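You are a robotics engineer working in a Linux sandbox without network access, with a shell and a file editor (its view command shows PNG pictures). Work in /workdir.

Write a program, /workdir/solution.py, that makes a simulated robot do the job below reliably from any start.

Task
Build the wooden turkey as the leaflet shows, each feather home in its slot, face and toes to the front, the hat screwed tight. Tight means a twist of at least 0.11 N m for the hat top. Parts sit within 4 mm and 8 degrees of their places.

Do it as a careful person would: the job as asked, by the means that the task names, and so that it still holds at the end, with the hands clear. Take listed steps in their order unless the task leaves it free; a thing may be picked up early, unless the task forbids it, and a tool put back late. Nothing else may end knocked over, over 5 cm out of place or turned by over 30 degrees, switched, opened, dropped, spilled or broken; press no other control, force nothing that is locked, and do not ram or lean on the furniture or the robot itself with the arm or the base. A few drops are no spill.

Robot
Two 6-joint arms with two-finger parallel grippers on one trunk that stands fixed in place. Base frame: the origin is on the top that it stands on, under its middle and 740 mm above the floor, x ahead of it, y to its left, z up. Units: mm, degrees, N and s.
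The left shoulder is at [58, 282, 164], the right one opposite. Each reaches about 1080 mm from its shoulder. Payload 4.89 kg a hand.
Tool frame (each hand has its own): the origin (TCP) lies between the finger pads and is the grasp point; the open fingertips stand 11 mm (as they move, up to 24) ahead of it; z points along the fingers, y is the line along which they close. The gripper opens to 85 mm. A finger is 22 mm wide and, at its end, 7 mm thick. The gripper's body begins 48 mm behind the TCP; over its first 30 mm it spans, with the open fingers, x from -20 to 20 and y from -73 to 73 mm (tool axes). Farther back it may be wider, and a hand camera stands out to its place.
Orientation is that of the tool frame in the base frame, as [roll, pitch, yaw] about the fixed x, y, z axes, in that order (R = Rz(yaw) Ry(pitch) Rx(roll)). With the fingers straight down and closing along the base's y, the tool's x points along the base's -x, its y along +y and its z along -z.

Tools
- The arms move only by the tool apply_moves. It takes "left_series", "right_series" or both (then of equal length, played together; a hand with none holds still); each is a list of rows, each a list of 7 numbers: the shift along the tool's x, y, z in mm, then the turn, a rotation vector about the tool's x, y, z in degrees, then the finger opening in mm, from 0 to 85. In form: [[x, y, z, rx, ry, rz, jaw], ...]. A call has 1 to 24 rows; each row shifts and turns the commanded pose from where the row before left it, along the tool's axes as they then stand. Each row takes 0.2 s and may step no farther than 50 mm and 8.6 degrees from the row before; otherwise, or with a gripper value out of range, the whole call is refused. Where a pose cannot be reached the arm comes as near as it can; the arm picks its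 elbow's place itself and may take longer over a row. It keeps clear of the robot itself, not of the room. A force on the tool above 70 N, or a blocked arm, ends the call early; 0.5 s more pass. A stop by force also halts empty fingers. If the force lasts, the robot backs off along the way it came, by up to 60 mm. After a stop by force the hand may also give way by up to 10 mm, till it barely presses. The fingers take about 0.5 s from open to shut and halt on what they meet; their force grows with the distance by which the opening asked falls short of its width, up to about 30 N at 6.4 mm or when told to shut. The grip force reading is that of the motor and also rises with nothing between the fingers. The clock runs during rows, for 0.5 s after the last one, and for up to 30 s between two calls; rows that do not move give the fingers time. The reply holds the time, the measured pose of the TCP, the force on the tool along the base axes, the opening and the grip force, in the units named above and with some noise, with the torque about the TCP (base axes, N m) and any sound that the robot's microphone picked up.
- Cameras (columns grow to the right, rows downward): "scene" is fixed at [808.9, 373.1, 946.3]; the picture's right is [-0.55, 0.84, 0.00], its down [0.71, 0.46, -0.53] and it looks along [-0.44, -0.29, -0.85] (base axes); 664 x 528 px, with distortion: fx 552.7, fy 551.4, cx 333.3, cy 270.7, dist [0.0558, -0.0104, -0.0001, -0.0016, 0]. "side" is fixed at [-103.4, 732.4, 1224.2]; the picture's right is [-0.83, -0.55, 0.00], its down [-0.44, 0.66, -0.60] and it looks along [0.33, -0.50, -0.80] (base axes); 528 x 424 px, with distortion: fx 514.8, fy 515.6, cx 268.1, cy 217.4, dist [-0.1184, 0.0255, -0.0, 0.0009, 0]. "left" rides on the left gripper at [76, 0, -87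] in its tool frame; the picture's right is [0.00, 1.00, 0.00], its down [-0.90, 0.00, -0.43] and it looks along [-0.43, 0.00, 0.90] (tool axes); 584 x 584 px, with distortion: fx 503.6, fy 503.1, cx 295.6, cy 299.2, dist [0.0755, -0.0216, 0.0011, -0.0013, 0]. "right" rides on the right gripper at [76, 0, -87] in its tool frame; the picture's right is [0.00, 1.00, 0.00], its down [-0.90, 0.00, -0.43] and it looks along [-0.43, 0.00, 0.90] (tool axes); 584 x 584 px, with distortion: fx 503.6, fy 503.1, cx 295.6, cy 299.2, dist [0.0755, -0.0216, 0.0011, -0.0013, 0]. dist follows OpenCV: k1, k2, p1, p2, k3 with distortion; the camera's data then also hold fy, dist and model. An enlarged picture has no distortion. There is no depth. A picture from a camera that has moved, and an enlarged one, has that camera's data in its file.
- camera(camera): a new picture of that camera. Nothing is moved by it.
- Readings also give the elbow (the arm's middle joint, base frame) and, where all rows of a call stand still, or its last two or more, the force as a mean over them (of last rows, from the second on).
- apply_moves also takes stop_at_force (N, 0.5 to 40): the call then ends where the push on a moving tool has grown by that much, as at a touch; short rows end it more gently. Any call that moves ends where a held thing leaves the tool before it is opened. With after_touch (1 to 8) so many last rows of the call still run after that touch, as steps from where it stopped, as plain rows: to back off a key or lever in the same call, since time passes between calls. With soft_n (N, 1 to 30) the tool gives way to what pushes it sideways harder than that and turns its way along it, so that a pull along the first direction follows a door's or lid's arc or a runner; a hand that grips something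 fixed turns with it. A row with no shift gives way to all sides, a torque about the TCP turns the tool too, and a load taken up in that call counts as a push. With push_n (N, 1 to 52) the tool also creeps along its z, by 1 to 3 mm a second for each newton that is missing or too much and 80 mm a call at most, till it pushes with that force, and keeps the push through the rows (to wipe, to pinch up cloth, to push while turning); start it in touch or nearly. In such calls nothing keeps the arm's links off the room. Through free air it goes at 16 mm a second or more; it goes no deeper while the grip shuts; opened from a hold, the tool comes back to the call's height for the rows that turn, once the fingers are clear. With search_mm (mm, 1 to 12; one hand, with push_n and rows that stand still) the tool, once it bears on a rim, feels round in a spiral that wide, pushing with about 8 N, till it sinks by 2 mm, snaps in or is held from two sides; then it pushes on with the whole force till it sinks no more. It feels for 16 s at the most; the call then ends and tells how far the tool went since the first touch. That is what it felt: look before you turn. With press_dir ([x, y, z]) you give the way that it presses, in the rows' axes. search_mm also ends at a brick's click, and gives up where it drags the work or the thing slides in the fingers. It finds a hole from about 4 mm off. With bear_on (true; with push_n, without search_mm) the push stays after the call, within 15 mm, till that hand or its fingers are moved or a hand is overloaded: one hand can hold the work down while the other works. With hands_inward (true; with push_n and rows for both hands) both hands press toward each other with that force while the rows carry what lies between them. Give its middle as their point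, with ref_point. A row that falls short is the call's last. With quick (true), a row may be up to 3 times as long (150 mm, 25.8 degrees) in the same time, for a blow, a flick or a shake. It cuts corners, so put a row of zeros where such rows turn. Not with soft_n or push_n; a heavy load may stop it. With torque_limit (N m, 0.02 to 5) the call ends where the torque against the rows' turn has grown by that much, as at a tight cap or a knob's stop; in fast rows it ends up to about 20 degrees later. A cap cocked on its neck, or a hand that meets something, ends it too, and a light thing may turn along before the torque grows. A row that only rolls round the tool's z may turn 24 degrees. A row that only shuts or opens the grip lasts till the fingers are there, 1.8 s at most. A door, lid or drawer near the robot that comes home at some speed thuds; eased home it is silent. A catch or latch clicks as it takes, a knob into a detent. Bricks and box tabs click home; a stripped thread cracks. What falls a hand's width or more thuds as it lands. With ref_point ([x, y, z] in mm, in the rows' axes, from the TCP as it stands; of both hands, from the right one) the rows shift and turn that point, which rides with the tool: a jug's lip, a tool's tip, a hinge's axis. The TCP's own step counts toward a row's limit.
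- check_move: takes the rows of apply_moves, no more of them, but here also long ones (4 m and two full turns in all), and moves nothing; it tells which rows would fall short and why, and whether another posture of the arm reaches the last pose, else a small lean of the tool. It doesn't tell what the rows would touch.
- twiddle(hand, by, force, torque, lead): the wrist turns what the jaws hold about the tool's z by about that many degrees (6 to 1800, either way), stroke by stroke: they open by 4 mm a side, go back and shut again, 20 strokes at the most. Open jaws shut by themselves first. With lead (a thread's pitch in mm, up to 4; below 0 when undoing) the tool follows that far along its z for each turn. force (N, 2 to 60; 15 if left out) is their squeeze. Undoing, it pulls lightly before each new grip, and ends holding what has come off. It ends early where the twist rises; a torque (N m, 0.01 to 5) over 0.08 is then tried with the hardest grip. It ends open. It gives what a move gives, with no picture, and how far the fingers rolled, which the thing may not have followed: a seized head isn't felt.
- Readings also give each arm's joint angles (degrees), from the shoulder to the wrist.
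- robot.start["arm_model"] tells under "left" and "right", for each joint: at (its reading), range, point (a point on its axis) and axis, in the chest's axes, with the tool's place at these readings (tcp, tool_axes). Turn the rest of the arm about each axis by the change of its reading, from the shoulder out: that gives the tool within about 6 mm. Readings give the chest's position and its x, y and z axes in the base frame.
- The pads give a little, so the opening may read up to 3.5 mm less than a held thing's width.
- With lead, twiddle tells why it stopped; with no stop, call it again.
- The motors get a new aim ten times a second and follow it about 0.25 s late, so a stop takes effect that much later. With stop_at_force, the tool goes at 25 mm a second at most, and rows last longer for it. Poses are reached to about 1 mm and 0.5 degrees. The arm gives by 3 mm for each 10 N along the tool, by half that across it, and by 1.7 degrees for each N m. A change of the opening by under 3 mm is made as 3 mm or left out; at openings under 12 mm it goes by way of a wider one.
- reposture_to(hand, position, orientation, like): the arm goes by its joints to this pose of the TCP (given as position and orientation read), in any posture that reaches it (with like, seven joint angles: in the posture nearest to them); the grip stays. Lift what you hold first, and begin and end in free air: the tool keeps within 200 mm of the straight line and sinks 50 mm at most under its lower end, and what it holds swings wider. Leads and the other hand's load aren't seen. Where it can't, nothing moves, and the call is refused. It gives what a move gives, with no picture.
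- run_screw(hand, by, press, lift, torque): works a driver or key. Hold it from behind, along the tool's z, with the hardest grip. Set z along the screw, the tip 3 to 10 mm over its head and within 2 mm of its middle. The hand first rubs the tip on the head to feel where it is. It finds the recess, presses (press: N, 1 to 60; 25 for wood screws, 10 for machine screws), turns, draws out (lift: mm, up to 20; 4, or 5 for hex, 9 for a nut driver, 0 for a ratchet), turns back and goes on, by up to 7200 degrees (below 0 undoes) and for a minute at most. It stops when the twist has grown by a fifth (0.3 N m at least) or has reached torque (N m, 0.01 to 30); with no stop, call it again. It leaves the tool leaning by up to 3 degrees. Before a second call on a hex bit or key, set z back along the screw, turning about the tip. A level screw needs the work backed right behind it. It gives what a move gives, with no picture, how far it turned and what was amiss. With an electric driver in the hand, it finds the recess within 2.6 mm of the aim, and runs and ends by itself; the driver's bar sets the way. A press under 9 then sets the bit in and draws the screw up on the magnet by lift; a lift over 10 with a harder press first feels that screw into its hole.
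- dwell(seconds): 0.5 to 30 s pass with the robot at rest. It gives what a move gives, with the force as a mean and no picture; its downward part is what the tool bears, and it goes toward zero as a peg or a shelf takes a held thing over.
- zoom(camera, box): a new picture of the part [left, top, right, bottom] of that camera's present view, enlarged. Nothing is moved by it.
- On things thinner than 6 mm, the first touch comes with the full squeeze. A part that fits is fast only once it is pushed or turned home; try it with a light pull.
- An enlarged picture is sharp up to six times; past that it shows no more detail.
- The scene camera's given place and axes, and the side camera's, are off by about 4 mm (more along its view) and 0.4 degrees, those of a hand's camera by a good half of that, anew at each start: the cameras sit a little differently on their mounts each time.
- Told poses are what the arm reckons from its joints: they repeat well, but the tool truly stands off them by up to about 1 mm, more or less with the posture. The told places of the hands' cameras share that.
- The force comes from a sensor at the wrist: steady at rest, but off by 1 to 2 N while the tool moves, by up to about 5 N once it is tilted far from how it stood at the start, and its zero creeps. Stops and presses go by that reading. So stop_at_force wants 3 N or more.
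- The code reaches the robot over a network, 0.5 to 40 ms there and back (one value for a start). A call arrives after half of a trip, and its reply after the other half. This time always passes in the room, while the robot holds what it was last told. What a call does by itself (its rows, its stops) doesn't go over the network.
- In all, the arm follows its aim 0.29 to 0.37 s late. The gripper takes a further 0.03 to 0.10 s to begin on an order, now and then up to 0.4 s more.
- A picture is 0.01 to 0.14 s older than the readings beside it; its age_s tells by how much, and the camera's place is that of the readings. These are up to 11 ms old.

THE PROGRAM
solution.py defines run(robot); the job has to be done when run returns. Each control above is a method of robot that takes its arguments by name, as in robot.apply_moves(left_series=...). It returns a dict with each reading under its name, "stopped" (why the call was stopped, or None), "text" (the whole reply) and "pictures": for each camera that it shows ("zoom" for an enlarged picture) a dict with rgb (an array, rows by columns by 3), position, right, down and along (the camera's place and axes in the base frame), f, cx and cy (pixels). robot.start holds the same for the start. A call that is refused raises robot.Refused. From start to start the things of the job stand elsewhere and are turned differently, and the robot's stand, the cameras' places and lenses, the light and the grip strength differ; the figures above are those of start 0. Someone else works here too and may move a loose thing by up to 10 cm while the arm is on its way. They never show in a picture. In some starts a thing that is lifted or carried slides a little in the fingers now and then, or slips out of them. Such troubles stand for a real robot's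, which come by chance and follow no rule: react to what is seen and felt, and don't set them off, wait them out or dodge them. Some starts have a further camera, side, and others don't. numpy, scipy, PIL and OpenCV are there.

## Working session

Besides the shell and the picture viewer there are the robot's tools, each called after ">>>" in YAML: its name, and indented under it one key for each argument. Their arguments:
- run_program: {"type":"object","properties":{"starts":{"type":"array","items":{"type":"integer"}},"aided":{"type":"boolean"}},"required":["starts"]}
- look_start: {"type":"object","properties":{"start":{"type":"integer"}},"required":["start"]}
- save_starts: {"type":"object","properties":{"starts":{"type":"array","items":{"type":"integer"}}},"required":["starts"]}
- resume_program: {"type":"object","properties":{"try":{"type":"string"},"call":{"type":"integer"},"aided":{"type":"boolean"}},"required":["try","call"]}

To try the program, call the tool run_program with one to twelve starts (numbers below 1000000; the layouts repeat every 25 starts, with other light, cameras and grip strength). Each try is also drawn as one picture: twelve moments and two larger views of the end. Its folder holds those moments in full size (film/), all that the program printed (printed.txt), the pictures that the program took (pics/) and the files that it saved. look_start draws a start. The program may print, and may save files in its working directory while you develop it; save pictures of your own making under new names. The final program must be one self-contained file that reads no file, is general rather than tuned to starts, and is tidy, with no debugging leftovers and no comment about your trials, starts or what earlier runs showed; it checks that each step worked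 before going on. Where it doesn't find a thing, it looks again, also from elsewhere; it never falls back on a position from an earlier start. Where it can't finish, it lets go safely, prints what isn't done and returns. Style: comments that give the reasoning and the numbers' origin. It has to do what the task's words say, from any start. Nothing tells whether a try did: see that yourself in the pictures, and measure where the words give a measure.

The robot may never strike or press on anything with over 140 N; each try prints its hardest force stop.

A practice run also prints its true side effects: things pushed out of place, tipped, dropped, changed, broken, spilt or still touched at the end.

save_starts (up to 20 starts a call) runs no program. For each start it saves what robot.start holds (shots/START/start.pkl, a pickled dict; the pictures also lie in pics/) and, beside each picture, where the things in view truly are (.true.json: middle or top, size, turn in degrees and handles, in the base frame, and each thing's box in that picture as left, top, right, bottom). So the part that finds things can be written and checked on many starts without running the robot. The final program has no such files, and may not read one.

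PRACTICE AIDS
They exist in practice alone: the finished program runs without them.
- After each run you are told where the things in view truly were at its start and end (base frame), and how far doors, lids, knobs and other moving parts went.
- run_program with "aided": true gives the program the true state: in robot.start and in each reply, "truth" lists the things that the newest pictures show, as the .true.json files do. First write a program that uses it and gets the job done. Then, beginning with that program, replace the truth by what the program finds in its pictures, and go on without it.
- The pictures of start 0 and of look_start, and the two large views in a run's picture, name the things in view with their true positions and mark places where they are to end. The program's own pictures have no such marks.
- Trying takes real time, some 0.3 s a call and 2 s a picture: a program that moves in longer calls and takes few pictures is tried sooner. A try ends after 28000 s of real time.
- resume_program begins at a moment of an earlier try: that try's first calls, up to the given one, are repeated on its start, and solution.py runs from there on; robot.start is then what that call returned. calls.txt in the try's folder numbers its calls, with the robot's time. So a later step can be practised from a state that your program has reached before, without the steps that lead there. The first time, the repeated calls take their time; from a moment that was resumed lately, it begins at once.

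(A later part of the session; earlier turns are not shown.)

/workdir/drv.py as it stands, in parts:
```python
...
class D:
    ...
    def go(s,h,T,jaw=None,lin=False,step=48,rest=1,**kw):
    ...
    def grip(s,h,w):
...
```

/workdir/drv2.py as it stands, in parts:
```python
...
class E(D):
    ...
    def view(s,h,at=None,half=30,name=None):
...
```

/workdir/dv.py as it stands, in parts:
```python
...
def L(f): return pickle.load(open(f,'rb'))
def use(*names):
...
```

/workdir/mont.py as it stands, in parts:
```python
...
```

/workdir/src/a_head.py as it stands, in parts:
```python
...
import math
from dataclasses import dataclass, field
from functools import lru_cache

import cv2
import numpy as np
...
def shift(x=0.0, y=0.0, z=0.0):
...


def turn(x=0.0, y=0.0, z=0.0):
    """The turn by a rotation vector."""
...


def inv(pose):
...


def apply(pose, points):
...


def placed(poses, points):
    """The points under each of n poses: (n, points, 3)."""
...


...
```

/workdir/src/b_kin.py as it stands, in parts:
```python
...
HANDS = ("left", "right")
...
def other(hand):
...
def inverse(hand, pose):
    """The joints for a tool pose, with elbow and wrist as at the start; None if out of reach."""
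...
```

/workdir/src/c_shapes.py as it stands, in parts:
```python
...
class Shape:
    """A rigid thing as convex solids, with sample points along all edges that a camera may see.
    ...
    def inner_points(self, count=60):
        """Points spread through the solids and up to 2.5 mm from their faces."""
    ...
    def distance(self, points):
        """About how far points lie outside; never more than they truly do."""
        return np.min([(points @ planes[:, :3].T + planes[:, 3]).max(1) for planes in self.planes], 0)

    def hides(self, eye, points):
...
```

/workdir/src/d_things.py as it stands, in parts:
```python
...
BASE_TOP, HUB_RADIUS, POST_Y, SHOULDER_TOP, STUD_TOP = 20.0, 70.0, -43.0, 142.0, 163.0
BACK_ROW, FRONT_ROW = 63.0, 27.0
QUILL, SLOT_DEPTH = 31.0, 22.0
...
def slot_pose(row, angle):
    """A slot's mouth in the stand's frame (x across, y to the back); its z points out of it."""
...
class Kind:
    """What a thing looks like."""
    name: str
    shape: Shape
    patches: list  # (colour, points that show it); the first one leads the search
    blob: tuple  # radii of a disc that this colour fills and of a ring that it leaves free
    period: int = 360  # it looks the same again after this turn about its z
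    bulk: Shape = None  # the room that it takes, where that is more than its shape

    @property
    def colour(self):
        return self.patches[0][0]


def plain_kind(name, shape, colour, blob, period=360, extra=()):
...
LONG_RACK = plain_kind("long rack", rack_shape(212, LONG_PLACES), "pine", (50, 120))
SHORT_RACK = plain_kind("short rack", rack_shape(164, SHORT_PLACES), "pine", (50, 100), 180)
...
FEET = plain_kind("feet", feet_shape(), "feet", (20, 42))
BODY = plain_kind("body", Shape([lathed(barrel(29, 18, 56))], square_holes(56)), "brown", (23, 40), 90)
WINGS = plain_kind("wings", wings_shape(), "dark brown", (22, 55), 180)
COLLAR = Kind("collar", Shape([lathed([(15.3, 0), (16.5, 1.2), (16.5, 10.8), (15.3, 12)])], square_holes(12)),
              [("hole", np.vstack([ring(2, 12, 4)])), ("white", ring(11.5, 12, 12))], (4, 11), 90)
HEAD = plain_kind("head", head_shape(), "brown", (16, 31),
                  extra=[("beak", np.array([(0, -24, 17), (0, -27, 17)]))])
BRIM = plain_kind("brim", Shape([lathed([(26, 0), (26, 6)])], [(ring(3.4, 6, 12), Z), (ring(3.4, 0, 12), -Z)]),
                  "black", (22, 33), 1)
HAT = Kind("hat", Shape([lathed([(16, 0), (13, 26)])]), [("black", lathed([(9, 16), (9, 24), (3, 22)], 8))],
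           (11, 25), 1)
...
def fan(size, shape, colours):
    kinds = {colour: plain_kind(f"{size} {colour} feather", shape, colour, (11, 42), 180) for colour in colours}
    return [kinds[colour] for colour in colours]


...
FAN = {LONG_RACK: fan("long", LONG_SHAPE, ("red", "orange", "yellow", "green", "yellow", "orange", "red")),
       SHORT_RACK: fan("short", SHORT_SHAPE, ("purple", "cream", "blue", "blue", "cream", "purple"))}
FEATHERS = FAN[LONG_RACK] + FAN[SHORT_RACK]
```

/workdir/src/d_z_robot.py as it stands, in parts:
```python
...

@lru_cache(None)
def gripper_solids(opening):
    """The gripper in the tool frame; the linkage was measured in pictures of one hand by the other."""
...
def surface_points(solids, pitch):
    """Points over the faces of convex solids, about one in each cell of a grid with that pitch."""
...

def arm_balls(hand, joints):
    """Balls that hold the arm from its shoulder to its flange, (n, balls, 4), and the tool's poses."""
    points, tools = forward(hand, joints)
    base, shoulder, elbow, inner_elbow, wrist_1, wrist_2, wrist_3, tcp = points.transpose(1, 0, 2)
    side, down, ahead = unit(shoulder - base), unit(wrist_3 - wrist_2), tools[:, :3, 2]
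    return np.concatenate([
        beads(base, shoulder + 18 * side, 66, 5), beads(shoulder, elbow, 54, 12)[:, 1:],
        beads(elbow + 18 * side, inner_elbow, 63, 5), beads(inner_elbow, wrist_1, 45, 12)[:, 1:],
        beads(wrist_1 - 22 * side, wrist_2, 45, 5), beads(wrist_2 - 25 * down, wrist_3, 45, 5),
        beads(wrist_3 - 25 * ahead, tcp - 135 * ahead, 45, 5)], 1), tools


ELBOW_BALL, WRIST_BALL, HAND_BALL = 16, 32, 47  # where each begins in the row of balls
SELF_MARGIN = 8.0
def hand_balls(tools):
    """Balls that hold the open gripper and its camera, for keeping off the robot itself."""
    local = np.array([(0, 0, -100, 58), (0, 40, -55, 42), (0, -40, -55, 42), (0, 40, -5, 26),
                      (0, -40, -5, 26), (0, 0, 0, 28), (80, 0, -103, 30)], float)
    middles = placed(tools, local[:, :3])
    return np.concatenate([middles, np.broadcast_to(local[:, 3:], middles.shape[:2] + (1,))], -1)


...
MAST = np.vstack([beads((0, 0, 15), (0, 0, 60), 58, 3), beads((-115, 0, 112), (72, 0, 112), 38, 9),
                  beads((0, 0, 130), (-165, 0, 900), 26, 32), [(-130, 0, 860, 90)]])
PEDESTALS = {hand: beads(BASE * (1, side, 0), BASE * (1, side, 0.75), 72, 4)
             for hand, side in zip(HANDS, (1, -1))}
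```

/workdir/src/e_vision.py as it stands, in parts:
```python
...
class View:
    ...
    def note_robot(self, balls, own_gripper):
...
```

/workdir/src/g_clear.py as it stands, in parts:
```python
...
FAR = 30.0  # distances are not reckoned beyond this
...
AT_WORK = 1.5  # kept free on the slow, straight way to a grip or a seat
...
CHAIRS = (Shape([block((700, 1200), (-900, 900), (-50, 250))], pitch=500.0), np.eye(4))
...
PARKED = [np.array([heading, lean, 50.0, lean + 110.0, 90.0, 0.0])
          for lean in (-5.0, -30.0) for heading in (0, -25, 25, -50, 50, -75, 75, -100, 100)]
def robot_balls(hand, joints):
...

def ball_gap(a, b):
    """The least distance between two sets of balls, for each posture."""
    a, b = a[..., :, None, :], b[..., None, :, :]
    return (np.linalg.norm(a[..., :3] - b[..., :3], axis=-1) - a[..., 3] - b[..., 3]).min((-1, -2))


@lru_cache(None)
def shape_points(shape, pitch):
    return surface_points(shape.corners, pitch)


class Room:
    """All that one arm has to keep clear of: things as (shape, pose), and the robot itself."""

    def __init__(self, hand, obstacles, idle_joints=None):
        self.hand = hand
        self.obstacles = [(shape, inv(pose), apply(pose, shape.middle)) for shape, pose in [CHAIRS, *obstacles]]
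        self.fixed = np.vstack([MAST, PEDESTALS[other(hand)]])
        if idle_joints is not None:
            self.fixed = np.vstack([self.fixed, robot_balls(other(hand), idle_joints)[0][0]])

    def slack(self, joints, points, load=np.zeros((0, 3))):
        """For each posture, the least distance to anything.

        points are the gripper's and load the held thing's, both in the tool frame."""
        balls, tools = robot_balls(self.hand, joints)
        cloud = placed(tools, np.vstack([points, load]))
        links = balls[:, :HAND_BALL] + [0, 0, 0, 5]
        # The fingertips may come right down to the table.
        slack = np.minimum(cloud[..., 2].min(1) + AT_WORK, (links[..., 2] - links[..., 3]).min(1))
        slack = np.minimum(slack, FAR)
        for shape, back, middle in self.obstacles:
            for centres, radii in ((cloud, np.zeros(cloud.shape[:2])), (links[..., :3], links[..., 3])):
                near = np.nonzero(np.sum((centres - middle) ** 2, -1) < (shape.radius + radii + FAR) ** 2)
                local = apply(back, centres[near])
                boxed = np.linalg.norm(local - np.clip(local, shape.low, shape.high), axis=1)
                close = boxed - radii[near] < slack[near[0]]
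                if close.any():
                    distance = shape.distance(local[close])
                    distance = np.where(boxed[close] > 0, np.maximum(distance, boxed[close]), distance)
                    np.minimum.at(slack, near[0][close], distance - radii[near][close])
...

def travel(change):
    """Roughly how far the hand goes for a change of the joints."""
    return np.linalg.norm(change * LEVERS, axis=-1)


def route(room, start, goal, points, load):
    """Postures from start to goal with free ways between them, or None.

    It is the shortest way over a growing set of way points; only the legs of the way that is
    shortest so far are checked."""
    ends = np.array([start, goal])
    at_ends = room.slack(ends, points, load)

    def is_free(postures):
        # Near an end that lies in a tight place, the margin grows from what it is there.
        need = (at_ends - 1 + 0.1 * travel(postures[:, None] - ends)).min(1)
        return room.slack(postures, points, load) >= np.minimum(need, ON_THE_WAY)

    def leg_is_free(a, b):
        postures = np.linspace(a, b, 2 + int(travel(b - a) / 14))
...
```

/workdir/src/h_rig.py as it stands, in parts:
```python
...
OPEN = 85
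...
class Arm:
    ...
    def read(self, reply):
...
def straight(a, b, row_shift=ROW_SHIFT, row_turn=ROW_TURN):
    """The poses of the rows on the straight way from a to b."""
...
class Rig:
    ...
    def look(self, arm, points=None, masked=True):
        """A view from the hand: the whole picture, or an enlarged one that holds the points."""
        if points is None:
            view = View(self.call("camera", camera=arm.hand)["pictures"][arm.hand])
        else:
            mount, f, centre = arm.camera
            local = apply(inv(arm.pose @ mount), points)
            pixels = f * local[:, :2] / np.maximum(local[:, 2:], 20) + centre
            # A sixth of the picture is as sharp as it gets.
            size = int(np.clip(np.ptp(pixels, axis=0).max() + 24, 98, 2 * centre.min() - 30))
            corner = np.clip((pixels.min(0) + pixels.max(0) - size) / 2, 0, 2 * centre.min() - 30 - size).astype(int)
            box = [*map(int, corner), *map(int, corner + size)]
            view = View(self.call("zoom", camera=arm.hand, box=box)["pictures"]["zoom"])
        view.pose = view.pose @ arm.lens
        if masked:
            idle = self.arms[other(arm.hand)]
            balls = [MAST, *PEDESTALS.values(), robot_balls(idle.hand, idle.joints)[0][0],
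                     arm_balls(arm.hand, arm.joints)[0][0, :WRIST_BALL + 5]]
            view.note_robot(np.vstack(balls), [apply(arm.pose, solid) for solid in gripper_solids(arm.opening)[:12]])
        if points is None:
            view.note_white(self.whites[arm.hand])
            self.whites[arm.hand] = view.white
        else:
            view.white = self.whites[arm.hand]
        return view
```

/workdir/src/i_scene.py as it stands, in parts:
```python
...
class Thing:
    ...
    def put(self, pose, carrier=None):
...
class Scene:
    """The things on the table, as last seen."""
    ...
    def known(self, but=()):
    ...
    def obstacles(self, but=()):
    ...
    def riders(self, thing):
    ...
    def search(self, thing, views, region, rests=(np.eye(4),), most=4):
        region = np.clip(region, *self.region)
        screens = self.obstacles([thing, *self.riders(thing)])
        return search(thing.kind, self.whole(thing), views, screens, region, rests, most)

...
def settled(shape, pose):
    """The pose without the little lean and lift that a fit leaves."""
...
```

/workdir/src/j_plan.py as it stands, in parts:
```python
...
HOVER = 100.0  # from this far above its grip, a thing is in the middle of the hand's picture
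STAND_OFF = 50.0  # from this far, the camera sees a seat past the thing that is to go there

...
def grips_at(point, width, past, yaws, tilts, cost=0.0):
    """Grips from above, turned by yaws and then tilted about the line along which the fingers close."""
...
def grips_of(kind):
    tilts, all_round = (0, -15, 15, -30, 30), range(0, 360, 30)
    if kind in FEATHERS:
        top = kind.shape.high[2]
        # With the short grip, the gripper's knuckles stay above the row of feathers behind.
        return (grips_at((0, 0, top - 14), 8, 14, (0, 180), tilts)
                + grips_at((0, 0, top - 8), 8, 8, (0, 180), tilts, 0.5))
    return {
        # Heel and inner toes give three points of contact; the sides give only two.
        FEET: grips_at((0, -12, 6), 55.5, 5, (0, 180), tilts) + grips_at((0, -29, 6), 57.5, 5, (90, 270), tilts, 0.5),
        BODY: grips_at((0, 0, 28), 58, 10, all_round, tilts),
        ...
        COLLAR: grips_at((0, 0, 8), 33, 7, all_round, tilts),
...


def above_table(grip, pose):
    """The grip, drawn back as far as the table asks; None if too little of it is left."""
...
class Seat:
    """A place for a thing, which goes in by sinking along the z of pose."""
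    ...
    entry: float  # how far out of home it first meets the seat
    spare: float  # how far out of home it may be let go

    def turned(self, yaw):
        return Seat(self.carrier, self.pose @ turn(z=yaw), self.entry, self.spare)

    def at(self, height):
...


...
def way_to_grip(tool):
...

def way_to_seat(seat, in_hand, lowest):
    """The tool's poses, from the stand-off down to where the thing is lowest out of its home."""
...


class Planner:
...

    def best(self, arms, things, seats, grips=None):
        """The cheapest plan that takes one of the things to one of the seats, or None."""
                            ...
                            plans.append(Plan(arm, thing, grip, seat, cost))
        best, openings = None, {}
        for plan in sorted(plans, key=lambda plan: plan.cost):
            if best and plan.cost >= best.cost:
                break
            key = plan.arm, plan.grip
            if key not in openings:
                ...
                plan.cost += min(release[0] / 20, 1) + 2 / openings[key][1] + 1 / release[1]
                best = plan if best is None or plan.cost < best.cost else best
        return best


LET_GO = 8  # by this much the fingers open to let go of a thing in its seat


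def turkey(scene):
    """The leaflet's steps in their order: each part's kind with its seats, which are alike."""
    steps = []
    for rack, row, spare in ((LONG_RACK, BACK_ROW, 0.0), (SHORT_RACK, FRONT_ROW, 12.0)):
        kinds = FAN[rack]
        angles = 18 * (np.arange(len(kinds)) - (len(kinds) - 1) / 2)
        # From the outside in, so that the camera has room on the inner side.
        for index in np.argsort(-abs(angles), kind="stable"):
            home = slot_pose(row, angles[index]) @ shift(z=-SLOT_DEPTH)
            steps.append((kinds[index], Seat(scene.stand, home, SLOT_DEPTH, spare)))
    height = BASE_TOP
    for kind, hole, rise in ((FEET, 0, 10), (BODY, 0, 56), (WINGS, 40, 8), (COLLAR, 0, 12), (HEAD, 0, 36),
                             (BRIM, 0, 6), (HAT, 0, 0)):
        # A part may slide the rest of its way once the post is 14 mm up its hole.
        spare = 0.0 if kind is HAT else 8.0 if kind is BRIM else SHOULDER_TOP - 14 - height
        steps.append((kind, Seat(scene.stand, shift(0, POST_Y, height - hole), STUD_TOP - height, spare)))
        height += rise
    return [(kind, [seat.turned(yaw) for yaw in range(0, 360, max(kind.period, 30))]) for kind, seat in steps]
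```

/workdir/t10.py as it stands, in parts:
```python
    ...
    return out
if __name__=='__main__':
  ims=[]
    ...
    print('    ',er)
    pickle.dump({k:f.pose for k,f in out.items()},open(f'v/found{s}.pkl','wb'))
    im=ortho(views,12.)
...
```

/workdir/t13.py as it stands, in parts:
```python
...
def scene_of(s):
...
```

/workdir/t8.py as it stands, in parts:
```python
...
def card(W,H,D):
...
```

```bash
cd /workdir && python3 - <<'EOF'
p='/workdir/src/g_clear.py'; s=open(p).read()
a=s.index('def ball_gap'); b=s.index('def travel')
s=s[:a]+'''def ball_gap(a, b):
    """The least distance between two sets of balls, for each posture."""
    squares = (np.sum(a[..., :3] ** 2, -1)[..., None] + np.sum(b[..., :3] ** 2, -1)[..., None, :]
               - 2 * a[..., :3] @ b[..., :3].swapaxes(-1, -2))
    return (np.sqrt(abs(squares)) - a[..., 3, None] - b[..., None, :, 3]).min((-1, -2))


@lru_cache(None)
def shape_lumps(shape):
    return lumped(surface_points(shape.corners, 8.0))


class Room:
    """All that one arm has to keep clear of: things as (shape, pose), and the robot itself."""

    def __init__(self, hand, obstacles, idle_joints=None):
        self.hand = hand
        self.shapes, poses = zip(CHAIRS, *obstacles)
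        self.backs = np.array([inv(pose) for pose in poses])
        self.lows, self.highs = (np.array([getattr(shape, end) for shape in self.shapes])[:, None]
                                 for end in ("low", "high"))
        self.fixed = np.vstack([MAST, PEDESTALS[other(hand)]])
        if idle_joints is not None:
            self.fixed = np.vstack([self.fixed, robot_balls(other(hand), idle_joints)[0][0]])

    def slack(self, joints, lumps, load=NO_LUMPS):
        """For each posture, the least distance to anything.

        lumps are the gripper's surface and load the held thing's, both in the tool frame."""
        balls, tools = robot_balls(self.hand, joints)
        lumps = np.vstack([load, lumps])
        middles = lumps.mean(1)
        bounds = with_radii(placed(tools, middles), np.linalg.norm(lumps - middles[:, None], axis=2).max(1))
        balls = np.concatenate([balls, bounds[:, :len(load)]], 1)
        own = [ball_gap(balls, self.fixed), ball_gap(balls[:, WRIST_BALL - 5:], PEDESTALS[self.hand]),
               ball_gap(balls[:, WRIST_BALL + 5:], balls[:, :ELBOW_BALL]),
               ball_gap(balls[:, HAND_BALL:], balls[:, ELBOW_BALL:WRIST_BALL])]
        links = balls[:, :HAND_BALL] + [0, 0, 0, 5]
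        lowest = (tools[:, 2, :3] @ lumps.reshape(-1, 3).T).min(1) + tools[:, 2, 3]
        # The fingertips may come right down to the table.
        slack = np.min([lowest + AT_WORK, (links[..., 2] - links[..., 3]).min(1), np.min(own, 0) - SELF_MARGIN], 0)
        slack = np.minimum(slack, FAR)
        # Only what comes near a thing's bounding box is looked at closely.
        bounds = np.concatenate([bounds, links], 1)
        local = placed(self.backs, bounds[..., :3].reshape(-1, 3))
        boxed = np.linalg.norm(local - np.clip(local, self.lows, self.highs), axis=2) - bounds[..., 3].ravel()
        boxed = boxed.reshape(-1, *bounds.shape[:2])
        for index in np.argsort(boxed.min((1, 2))):
            shape, back = self.shapes[index], self.backs[index]
            posture, ball = np.nonzero(boxed[index] < slack[:, None])
            if len(ball):
                near = bounds[posture, ball]
                distance = shape.distance(apply(back, near[:, :3])) - near[:, 3]
                fine = (ball < len(lumps)) & (distance < slack[posture])
                poses = back @ tools[posture[fine]]
                points = lumps[ball[fine]] @ poses[:, :3, :3].swapaxes(1, 2) + poses[:, None, :3, 3]
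                distance[fine] = shape.distance(points).min(1)
                np.minimum.at(slack, posture, distance)
        return slack


'''+s[b:]
s=s.replace('def route(room, start, goal, points, load):','def route(room, start, goal, lumps, load):').replace('room.slack(ends, points, load)','room.slack(ends, lumps, load)').replace('room.slack(postures, points, load)','room.slack(postures, lumps, load)')
open(p,'w').write(s)

p='/workdir/src/c_shapes.py'; s=open(p).read()
s=s.replace('''        return np.min([(points @ planes[:, :3].T + planes[:, 3]).max(1) for planes in self.planes], 0)
''','''        outside = np.min([(points @ planes[:, :3].T + planes[:, 3]).max(-1) for planes in self.planes], 0)
        boxed = np.linalg.norm(points - np.clip(points, self.low, self.high), axis=-1)
        return np.where(boxed > 0, np.maximum(outside, boxed), outside)
''')
open(p,'w').write(s)

p='/workdir/src/d_z_robot.py'; s=open(p).read()
a=s.index('@lru_cache(None)\ndef gripper_points'); b=s.index('def arm_balls')
s=s[:a]+'''LUMP = 24
NO_LUMPS = np.zeros((0, LUMP, 3))


def lumped(points):
    """The points in compact groups of equal size, which can be ruled out as a whole: (groups, LUMP, 3)."""
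    if len(points) <= LUMP:
        return np.resize(points, (1, LUMP, 3))
    points = points[np.argsort(points[:, np.ptp(points, axis=0).argmax()])]
    half = LUMP * math.ceil(len(points) / LUMP / 2)
    return np.vstack([lumped(points[:half]), lumped(points[half:])])


@lru_cache(None)
def gripper_lumps(opening, pitch):
    """The gripper's surface: the fingers at that pitch, and the rest more coarsely."""
    solids = gripper_solids(opening)
    return np.vstack([lumped(surface_points(solids[:FINGER_SOLIDS], pitch)),
                      lumped(surface_points(solids[FINGER_SOLIDS:], max(pitch, 8)))])


def with_radii(middles, radii):
    """Balls as (x, y, z, radius)."""
    return np.concatenate([middles, np.broadcast_to(radii, middles.shape[:-1])[..., None]], -1)


def beads(a, b, radius, count):
    """Balls in a row from a to b, for any number of postures."""
    share = np.arange(count)[:, None] / (count - 1)
    return with_radii(np.asarray(a)[..., None, :] * (1 - share) + np.asarray(b)[..., None, :] * share, radius)


'''+s[b:]
s=s.replace('''    middles = placed(tools, local[:, :3])
    return np.concatenate([middles, np.broadcast_to(local[:, 3:], middles.shape[:2] + (1,))], -1)
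''','''    return with_radii(placed(tools, local[:, :3]), local[:, 3])
''')
s=s.replace('''@lru_cache(None)
def gripper_solids''','''FINGER_SOLIDS = 12  # so many of the gripper's solids are its fingers; they come first


@lru_cache(None)
def gripper_solids''')
open(p,'w').write(s)

p='/workdir/src/h_rig.py'; s=open(p).read()
s=s.replace('''            view.note_robot(np.vstack(balls), [apply(arm.pose, solid) for solid in gripper_solids(arm.opening)[:12]])''','''            fingers = gripper_solids(arm.opening)[:FINGER_SOLIDS]
            view.note_robot(np.vstack(balls), [apply(arm.pose, solid) for solid in fingers])''')
open(p,'w').write(s)

p='/workdir/src/j_plan.py'; s=open(p).read()
a=s.index('def way_to_seat'); b=s.index('    def best(')
s=s[:a]+'''def heights_to(seat):
    """How far out of its home a thing is on its way there: finely where it may be let go."""
    top = seat.entry + STAND_OFF
    return np.r_[np.arange(top, seat.spare + 3, -8), np.linspace(seat.spare, 0, 1 + math.ceil(seat.spare / 4))]


class Planner:
    """Finds out which arm can take a thing to a seat, and how."""

    def __init__(self, scene):
        self.scene = scene
        self.room = lru_cache(None)(lambda hand, *but: Room(hand, scene.obstacles(but)))
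        self.parked = {}
        for hand in HANDS:
            free = self.room(hand).slack(PARKED, gripper_lumps(OPEN, 12)) > 5
            self.parked[hand] = robot_balls(hand, np.array(PARKED)[free])[0]

    def slack(self, room, poses, *openings):
        """The slack at each pose of a way, with the other arm parked where it hinders least."""
        postures = [inverse(room.hand, pose) for pose in poses]
        postures = np.array(list(takewhile(lambda posture: posture is not None, postures)))
        slack = np.full(len(poses), -np.inf)
        if len(postures):
            balls = robot_balls(room.hand, postures[[0, -1]])[0].reshape(-1, 4)
            apart = ball_gap(balls, self.parked[other(room.hand)]).max(initial=-1) - SELF_MARGIN
            slack[:len(postures)] = np.min([room.slack(postures, gripper_lumps(opening, 4)) for opening in openings],
                                           0, initial=apart)
        return slack

    def opening_for(self, hand, thing, grip):
        """The opening with which the fingers get to the grip, and their slack; None if none does."""
        poses = way_to_grip(thing.pose @ grip.tool)
        for extra in (20, 12, 7):
            opening = min(round(grip.width + extra), OPEN)
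            if all(self.slack(self.room(hand), some, opening).min() >= AT_WORK for some in (poses[:1], poses)):
                return opening, self.slack(self.room(hand, thing), poses[1:4], opening).min()
        return None

    def release_height(self, hand, thing, in_hand, width, seat):
        """How near home the gripper can bring the thing, and its slack so far; None if not near enough."""
        heights, room = heights_to(seat), self.room(hand, thing)
        openings = round(width), min(round(width + LET_GO), OPEN)
        poses = [seat.at(height) @ inv(in_hand) for height in heights]
        last = np.argmax(heights <= seat.spare)
        if self.slack(room, poses[last:last + 1], *openings)[0] < AT_WORK:
            return None
        slack = np.minimum.accumulate(self.slack(room, poses, *openings))
        free = np.sum(slack >= AT_WORK)
        return (heights[free - 1], slack[last]) if free > last else None

'''+s[b:]
s=s.replace('''        best, openings = None, {}
        for plan in sorted(plans, key=lambda plan: plan.cost):
            if best and plan.cost >= best.cost:
                break
''','''        good, openings = [], {}
        for plan in sorted(plans, key=lambda plan: plan.cost):
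            if len(good) > 7 or any(plan.cost > earlier.cost for earlier in good):
                break
''').replace('''                best = plan if best is None or plan.cost < best.cost else best
        return best
''','''                good.append(plan)
        return min(good, key=lambda plan: plan.cost, default=None)
''').replace('''

LET_GO = 8  # by this much the fingers open to let go of a thing in its seat
''','').replace('''STAND_OFF = 50.0''','''LET_GO = 8  # by this much the fingers open to let go of a thing in its seat
STAND_OFF = 50.0''')
open(p,'w').write(s)
p='/workdir/src/a_head.py'; s=open(p).read()
s=s.replace("from functools import lru_cache\n","from functools import lru_cache\nfrom itertools import takewhile\n"); open(p,'w').write(s)
EOF
timeout 300 python3 -m cProfile -s tottime t13.py 0 2>&1 | head -14 | cut -c1-150
```

```text
0 10 l0.2 l0.0 r0.2 r0.2 r0.2 l0.0 r0.0 r0.5/12 l0.5/12 l0.5/12 l0.5/12 l0.5/12 l0.5/12 r0.0/76 l0.2/47 r0.0/11 r0.0 l0.0 l0.2 r0.0
         5160036 function calls (5128155 primitive calls) in 10.666 seconds

   Ordered by: internal time

   ncalls  tottime  percall  cumtime  percall filename:lineno(function)
   165299    2.550    0.000    2.550    0.000 {method 'reduce' of 'numpy.ufunc' objects}
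     6593    0.934    0.000    0.934    0.000 {method 'argsort' of 'numpy.ndarray' objects}
     9352    0.714    0.000    0.899    0.000 g_clear.py:20(ball_gap)
     8419    0.612    0.000    2.269    0.000 c_shapes.py:55(distance)
    23481    0.606    0.000    0.606    0.000 _methods.py:98(_clip)
     1993    0.506    0.000    5.807    0.003 g_clear.py:45(slack)
     7399    0.385    0.000    0.389    0.000 a_head.py:45(placed)
       64    0.242    0.004    1.795    0.028 d_z_robot.py:45(surface_points)
```

```bash
cd /workdir && cat > t14.py <<'EOF'
from t13 import *
def why(sc,hand,T,op,but):
    q=inverse(hand,T)
    if q is None: return 'IK'
    L_=gripper_lumps(op,4); base=Room(hand,[]).slack([q],L_)[0]
    r=[(Room(hand,[(t.kind.bulk or t.kind.shape,t.pose)]).slack([q],L_)[0],t.kind.name.replace('feather','f').replace(' ','')[:9]) for t in sc.known([but])]
    v,n=min(r)
    return f"{'self' if base<=v else n}{v:.0f}"
for s,idx in ((1,0),(3,0),(1,7),(4,8),(8,8)):
    sc=scene_of(s)
    for i,(kind,seats) in enumerate(turkey(sc)):
        t=[t for t in sc.known() if t.kind is kind and not t.built][0]
        if i==idx: break
        t.put(seats[0].at(0),sc.stand); t.built=True
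    print('layout',s,kind.name,seats[0].at(0)[:3,3],seats[0].at(0)[:3,2])
    for hand in HANDS:
        for yaw in (0,180):
            o=[]
            for tilt in (-54,-45,-30,-15,0,15,30,45,54):
                g=grips_at((0,0,kind.shape.high[2]-8),8,8,(yaw,),(tilt,))[0]
                ws=[why(sc,hand,seats[0].at(h)@g.tool,16,t) for h in (seats[0].spare,72)]
                o.append('/'.join(ws))
            print('  ',hand[0],yaw,' '.join(o))
EOF
timeout 500 python3 t14.py
```

```text
layout 1 long red feather [550.1  25.   48.2] [0.8 0.1 0.6]
   l 0 IK/IK IK/IK IK/IK IK/IK IK/IK self-100/IK self-73/self-49 self-47/self-38 self-31/self-31
   l 180 self-13/self-31 self-27/self-38 self-48/self-48 self-70/IK IK/IK IK/IK IK/IK IK/IK IK/IK
   r 0 IK/IK IK/IK IK/IK IK/IK IK/IK IK/IK self-73/IK self-47/self-38 self-31/self-31
   r 180 self-13/self-31 self-27/self-38 self-48/IK IK/IK IK/IK IK/IK IK/IK IK/IK IK/IK
layout 3 long red feather [254.1  58.   48.2] [0.  0.8 0.6]
   l 0 longorang-34/self-61 longorang-31/IK IK/IK self-29/self-58 self-12/self-46 longgreen-3/self-20 longgreen-3/longyello13 longgreen-3/longyello14 longgreen-3/longyello16
   l 180 longgreen-3/longyello15 longgreen-3/longyello14 longgreen-3/longyello13 longgreen-3/self-20 self-12/self-46 self-29/self-58 self-34/self-67 longorang-31/self-66 longorang-34/self-61
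   r 0 IK/IK IK/IK IK/IK IK/IK longgreen-3/IK longgreen-3/longyello12 longgreen-3/longyello13 longgreen-3/longyello14 longgreen-3/longyello16
   r 180 longgreen-3/longyello15 longgreen-3/longyello14 longgreen-3/longyello13 longgreen-3/longyello12 longgreen-3/IK longorang-10/IK IK/IK IK/IK IK/IK
layout 1 short purple feather [539.2  59.7  53.9] [0.7 0.1 0.7]
   l 0 IK/IK IK/IK IK/IK self-89/IK self-66/self-82 self-57/self-51 self-37/self-19 self-6/self7 longorang-2/longorang20
   l 180 longorang-2/longorang20 longorang-3/self12 longorang-2/self-7 self-28/self-31 self-59/self-59 self-89/IK IK/IK IK/IK IK/IK
   r 0 IK/IK IK/IK IK/IK IK/IK IK/IK self-57/IK self-37/self-19 self-6/self7 longorang-2/longorang20
   r 180 longorang-2/longorang20 longorang-3/self12 longorang-2/self-7 self-28/IK IK/IK IK/IK IK/IK IK/IK IK/IK
layout 4 short purple feather [ 199.8 -150.    53.9] [-0.7 -0.1  0.7]
   l 0 longorang-2/longorang20 longorang-3/longorang20 longorang-2/self12 self-3/self-3 self-2/self10 self-8/self-14 self-34/self-40 self-42/self-44 self-48/self-52
   l 180 self-38/self-31 IK/IK longredf-2/self-19 longredf-2/self-1 self-2/self12 self-3/self-3 longorang-2/self12 longorang-3/longorang20 longorang-2/longorang20
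   r 0 longorang-2/longorang20 longorang-3/longorang20 longorang-2/longorang19 longorang-2/longorang19 longredf2/longredf20 IK/self12 IK/self-8 IK/IK IK/IK
   r 180 IK/IK IK/IK IK/self-3 IK/self12 longredf2/longorang20 longorang-2/longorang19 longorang-2/longorang19 longorang-3/longorang20 longorang-2/longorang20
layout 8 short purple feather [202.7 -66.6  53.9] [-0.7 -0.1  0.7]
   l 0 longorang-2/self14 longorang-3/self14 longorang-2/self-10 self-39/self-59 self-63/self-59 self-56/self-41 self-32/self-39 self-43/self-39 self-37/self-39
   l 180 self-37/self-37 IK/IK self-32/self-34 self-56/self-41 self-63/self-59 self-39/self-59 longorang-2/self-10 longorang-3/self14 longorang-2/self14
   r 0 longorang-2/self14 longorang-3/self14 longorang-2/self13 self-4/self11 self-13/self2 self-23/self-5 self-32/self-10 IK/IK IK/IK
   r 180 IK/IK IK/IK self-32/self-10 self-23/self-5 self-13/self2 self-4/self11 longorang-2/self13 longorang-3/self14 longorang-2/self14
```

```bash
cd /workdir && ls shots/ && ls shots/*/pics/*side.png && python3 mont.py v/a.png 3 500 0.9 $(ls shots/*/pics/*side.png | head -6)
```

```text
0
1
10
11
12
2
3
4
5
6
7
8
9
shots/0/pics/000_side.png
shots/1/pics/000_side.png
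shots/10/pics/000_side.png
shots/11/pics/000_side.png
shots/12/pics/000_side.png
shots/2/pics/000_side.png
shots/3/pics/000_side.png
shots/4/pics/000_side.png
shots/5/pics/000_side.png
shots/6/pics/000_side.png
shots/7/pics/000_side.png
shots/8/pics/000_side.png
shots/9/pics/000_side.png
```

View /workdir/v/a.png

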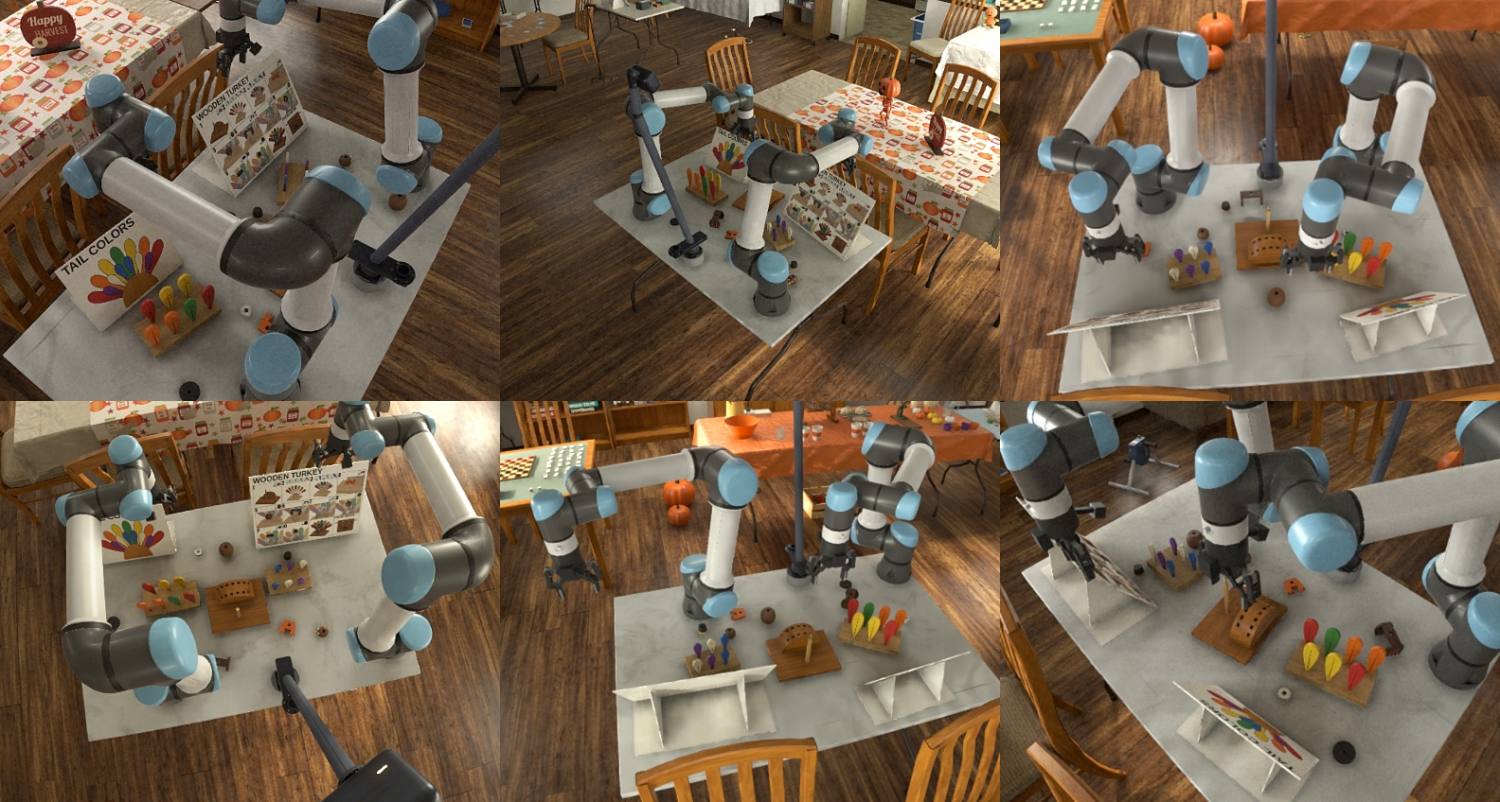

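```bash
cd /workdir && python3 - <<'EOF'
p='/workdir/src/j_plan.py'; s=open(p).read()
a=s.index('    if kind in FEATHERS:'); b=s.index('    return {\n')
s=s[:a]+'''    if kind in FEATHERS:
        width, _, top = kind.shape.high
        # With the short grip, the gripper's knuckles stay above the row of feathers behind.
        # A grip by the edges leaves more ways for the wrist, but does not set the faces straight.
        return (grips_at((0, 0, top - 14), 8, 14, (0, 180), tilts + (-45, 45))
                + grips_at((0, 0, top - 6), 8, 6, (0, 180), (0,), 0.5)
                + grips_at((0, 0, QUILL + 0.71 * (top - QUILL)), 2 * width, 6, (90, 270), tilts + (-45, 45), 3.0))
'''+s[b:]
a=s.index('def turkey(scene):')
s=s[:a]+'''def turkey(scene):
    """The leaflet's steps in their order. Each is a list of parts' kinds with their seats."""
    steps = []
    for rack, row in ((LONG_RACK, BACK_ROW), (SHORT_RACK, FRONT_ROW)):
        kinds = FAN[rack]
        angles = 18 * (np.arange(len(kinds)) - (len(kinds) - 1) / 2)
        # From the outside in, so that the camera has room on the inner side.
        steps.append([(kinds[index], Seat(scene.stand, slot_pose(row, angles[index]) @ shift(z=-SLOT_DEPTH), SLOT_DEPTH))
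                      for index in np.argsort(-abs(angles), kind="stable")])
    height = BASE_TOP
    for kind, hole, rise in ((FEET, 0, 10), (BODY, 0, 56), (WINGS, 40, 8), (COLLAR, 0, 12), (HEAD, 0, 36),
                             (BRIM, 0, 6), (HAT, 0, 0)):
        # A part may slide the rest of its way once the post is 14 mm up its hole.
        spare = 0.0 if kind is HAT else 8.0 if kind is BRIM else SHOULDER_TOP - 14 - height
        steps.append([(kind, Seat(scene.stand, shift(0, POST_Y, height - hole), STUD_TOP - height, spare))])
        height += rise
    return steps
'''
s=s.replace('''    spare: float  # how far out of home it may be let go

    def turned(self, yaw):
        return Seat(self.carrier, self.pose @ turn(z=yaw), self.entry, self.spare)
''','''    spare: float = 0.0  # how far out of home it may be let go

    def turns(self, kind):
        """The ways in which a thing of that kind fits this seat."""
        return [replace(self, pose=self.pose @ turn(z=yaw)) for yaw in range(0, 360, max(kind.period, 30))]
''')
open(p,'w').write(s)
p='/workdir/src/a_head.py'; s=open(p).read()
s=s.replace("dataclass, field","dataclass, replace"); open(p,'w').write(s)
p='/workdir/src/d_things.py'; s=open(p).read()
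s=s.replace('''    kinds = {colour: plain_kind(f"{size} {colour} feather", shape, colour, (11, 42), 180) for colour in colours}
''','''    # A feather has some 3 mm of play at its top, so the gripper may brush it.
    core = Shape([solid * [0.9, 0.3, 0.98] for solid in shape.corners], pitch=50.0)
    kinds = {colour: Kind(f"{size} {colour} feather", shape, [(colour, shape.inner_points())], (11, 42), 180, core)
             for colour in colours}
''').replace("where that is more than its shape","where that differs from its shape")
open(p,'w').write(s)
p='/workdir/src/i_scene.py'; s=open(p).read()
s=s.replace('''        screens = self.obstacles([thing, *self.riders(thing)])
''','''        but = [thing, *self.riders(thing)]
        screens = self.screens(but) + [(card.kind.bulk, card.pose) for card in self.known(but) if card in self.cards]
''')
open(p,'w').write(s)
EOF
cat > t13.py <<'EOF'
from dv import *
m=use(*'abcdefghij'); globals().update({k:v for k,v in vars(m).items() if not k.startswith('__')})
np.set_printoptions(precision=1,suppress=True,linewidth=160)
import time
def scene_of(s):
    F=L(f'v/found{s}.pkl'); sc=Scene()
    for t in sc.loose: t.put(settled(t.kind.shape,F[t.kind.name]) if t not in sc.cards else F[t.kind.name])
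    return sc
if __name__=='__main__':
  st=L('shots/0/start.pkl')
  for s in sys.argv[1:]:
    sc=scene_of(s); arms=[Arm(h,st) for h in HANDS]; t0=time.time(); out=[]
    for a in arms: a.joints=PARKED[0]
    for step in turkey(sc):
      while step:
        pl=Planner(sc)
        for i,(kind,seat) in enumerate(step):
            things=[t for t in sc.known() if t.kind is kind and not t.built]
            p=pl.best(arms,things,seat.turns(kind))
            if p: break
        step.pop(i)
        if p is None:
            can=[a.hand[0] for a in arms if any(g and pl.opening_for(a.hand,things[0],g) for g in (above_table(g,things[0].pose) for g in grips_of(kind)))]
            out.append('!!'+kind.name.replace(' feather','').replace(' ','_')+':'+''.join(can)); t=things[0]
        else:
            r=pl.release_height(p.arm.hand,p.thing,inv(p.grip.tool),p.grip.width,p.seat)[0]
            out.append('*'*i+f"{p.arm.hand[0]}{p.grip.cost:.1f}"+(f"/{r:.0f}" if r else '')); t=p.thing; seat=p.seat
            p.arm.joints=inverse(p.arm.hand,seat.at(seat.entry+50)@p.grip.tool)
        t.put(seat.at(0),sc.stand); t.built=True
    print(s,round(time.time()-t0),' '.join(out),flush=True)
EOF
(timeout 400 python3 t13.py 0 1 2 3 4 5 > v/o1.txt 2>&1 & timeout 400 python3 t13.py 7 8 9 10 11 12 > v/o2.txt 2>&1; wait); cat v/o1.txt v/o2.txt
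```

```text
0 17 l0.2 l0.0 r0.2 r0.2 r0.2 l0.0 r0.0 r3.0 l3.0 **l3.0 !!short_blue:lr !!short_cream:lr !!short_cream:lr r0.0/76 l0.2/47 r0.0/11 r0.0 l0.0 l0.2 r0.0
1 18 *l0.0 *r1.0 *r0.0 *r0.0 *r0.2 *r0.0 !!long_red:lr *r3.0 *l3.0 ***l3.0 !!short_blue:lr !!short_cream:lr !!short_purple:lr l0.0/76 l0.0/51 l0.0/11 l0.0 l0.2 r0.0 l0.0
2 15 r0.0 r0.2 r0.0 r0.0 r0.0 r0.0 r0.0 l3.2 r3.0 **l3.0 !!short_blue:lr !!short_cream:lr !!short_cream:lr l0.0/76 l0.0/51 r0.0/11 l0.0 l0.0 l0.0 r0.0
3 16 *l0.0 *r0.0 *r0.0 *r0.0 *r0.0 *r0.0 r0.2 r3.0 **l3.0 **l3.0 !!short_blue:lr !!short_cream:lr !!short_purple:lr !!feet:lr l0.0/51 l2.0/31 r0.0/4 l0.0 r0.2 r0.0
4 14 r0.0 l0.2 r0.0 l0.0 r0.0 r0.0 r0.0 l3.0 r3.2 **l3.0 !!short_blue:lr !!short_cream:lr !!short_cream:lr l0.0/76 r0.0/51 r0.0/11 l0.0/4 r0.2 r0.0 l0.0
5 16 l2.2 l0.0 r0.0 r0.0 r0.0 r0.2 r0.0 r3.0 l3.0 **l3.0 !!short_blue:lr !!short_cream:lr !!short_cream:lr l0.0/96 l0.2/47 l0.0/27 r0.0/4 r0.0 l0.2 l0.0
7 19 l0.2 r1.0 l0.0 r0.2 l0.2 l0.2 r0.0 l3.0 r3.0 **r3.0 !!short_blue:lr !!short_cream:lr !!short_cream:lr r0.0/76 r0.2/47 r0.0/11 l0.2 l0.0 r0.2 !!hat:
8 15 r0.0 r0.2 l0.0 r0.0 l0.0 l0.0 l0.0 l3.0 r3.0 **l3.0 !!short_blue:lr !!short_cream:lr !!short_cream:lr l0.0/76 l0.0/51 l0.0/11 r0.2/4 r0.0 l0.0 r0.0
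9 17 l0.2 l0.0 r0.0 r0.2 r0.0 r0.2 r0.0 r3.0 l3.0 **l3.0 !!short_blue:lr !!short_cream:lr !!short_cream:lr l0.0/76 l0.0/51 r0.0/11 r0.2 l0.0 l0.2 l0.0
10 16 l0.2 r0.0 l0.0 l0.0 l0.0 l0.0 l0.0 r3.0 l3.0 **l3.0 !!short_blue:lr !!short_cream:lr !!short_cream:lr l0.2/72 l0.0/51 l0.2/8 r0.0 l0.0 r0.0 l0.0
11 19 l3.2 l0.0 l0.0 l0.0 r0.0 r0.2 r0.2 l3.0 r3.0 **r3.0 !!short_blue:lr !!short_cream:lr !!short_cream:lr r0.8/84 r0.0/51 r0.0/11 r0.0 r0.2 l0.0 r0.0
12 11 r0.0 l0.2 l0.2 l0.0 l0.0 l0.0 l0.0 r3.0 r3.0 **r3.0 !!short_blue:lr !!short_cream:lr !!short_cream:lr l0.2/72 l0.0/51 r0.0/11 r0.0 l0.0 r0.0 !!hat:
```

```bash
cd /workdir && cat > t12.py <<'EOF'
from t13 import *
core=FEATHERS[0].bulk
for name,sh in (('true',LONG_SHAPE),('core',core)):
  longs=[(sh,slot_pose(BACK_ROW,a)@shift(z=-22)) for a in range(-54,55,18)]
  for lean in (0,1):
   for op in (8,13,16):
      out=[]
      for ov in (16,14,12,10,8):
        T=slot_pose(FRONT_ROW,9)@shift(z=-11)@turn(x=lean)@shift(z=-11)@grips_at((0,0,88),8,ov,(0,),(0,))[0].tool
        pts=apply(T,surface_points(gripper_solids(op)[:12],1.5))
        out.append(min(s.distance(apply(inv(P),pts)).min() for s,P in longs))
      print(name,lean,op,np.array(out))
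EOF
python3 t12.py
```

```text
true 0 8 [-2.4 -1.9 -1.2 -0.1  0.6]
true 0 13 [-3.2 -2.5 -1.7 -0.8  0. ]
true 0 16 [-3.6 -2.7 -1.8 -1.1 -0.1]
true 1 8 [-0.7 -0.7 -0.1  0.3  1.7]
true 1 13 [-2.6 -1.9 -0.9 -0.3  0.9]
true 1 16 [-2.8 -2.1 -1.2 -0.5  0.5]
core 0 8 [0.1 0.7 1.  2.4 3.3]
core 0 13 [-0.8  0.1  0.6  1.6  2.8]
core 0 16 [-1.2 -0.3  0.4  1.3  2.4]
core 1 8 [1.6 2.1 2.5 2.9 4.2]
core 1 13 [0.1 0.4 1.5 2.3 3.4]
core 1 16 [-0.6  0.4  1.   2.   3.3]
```

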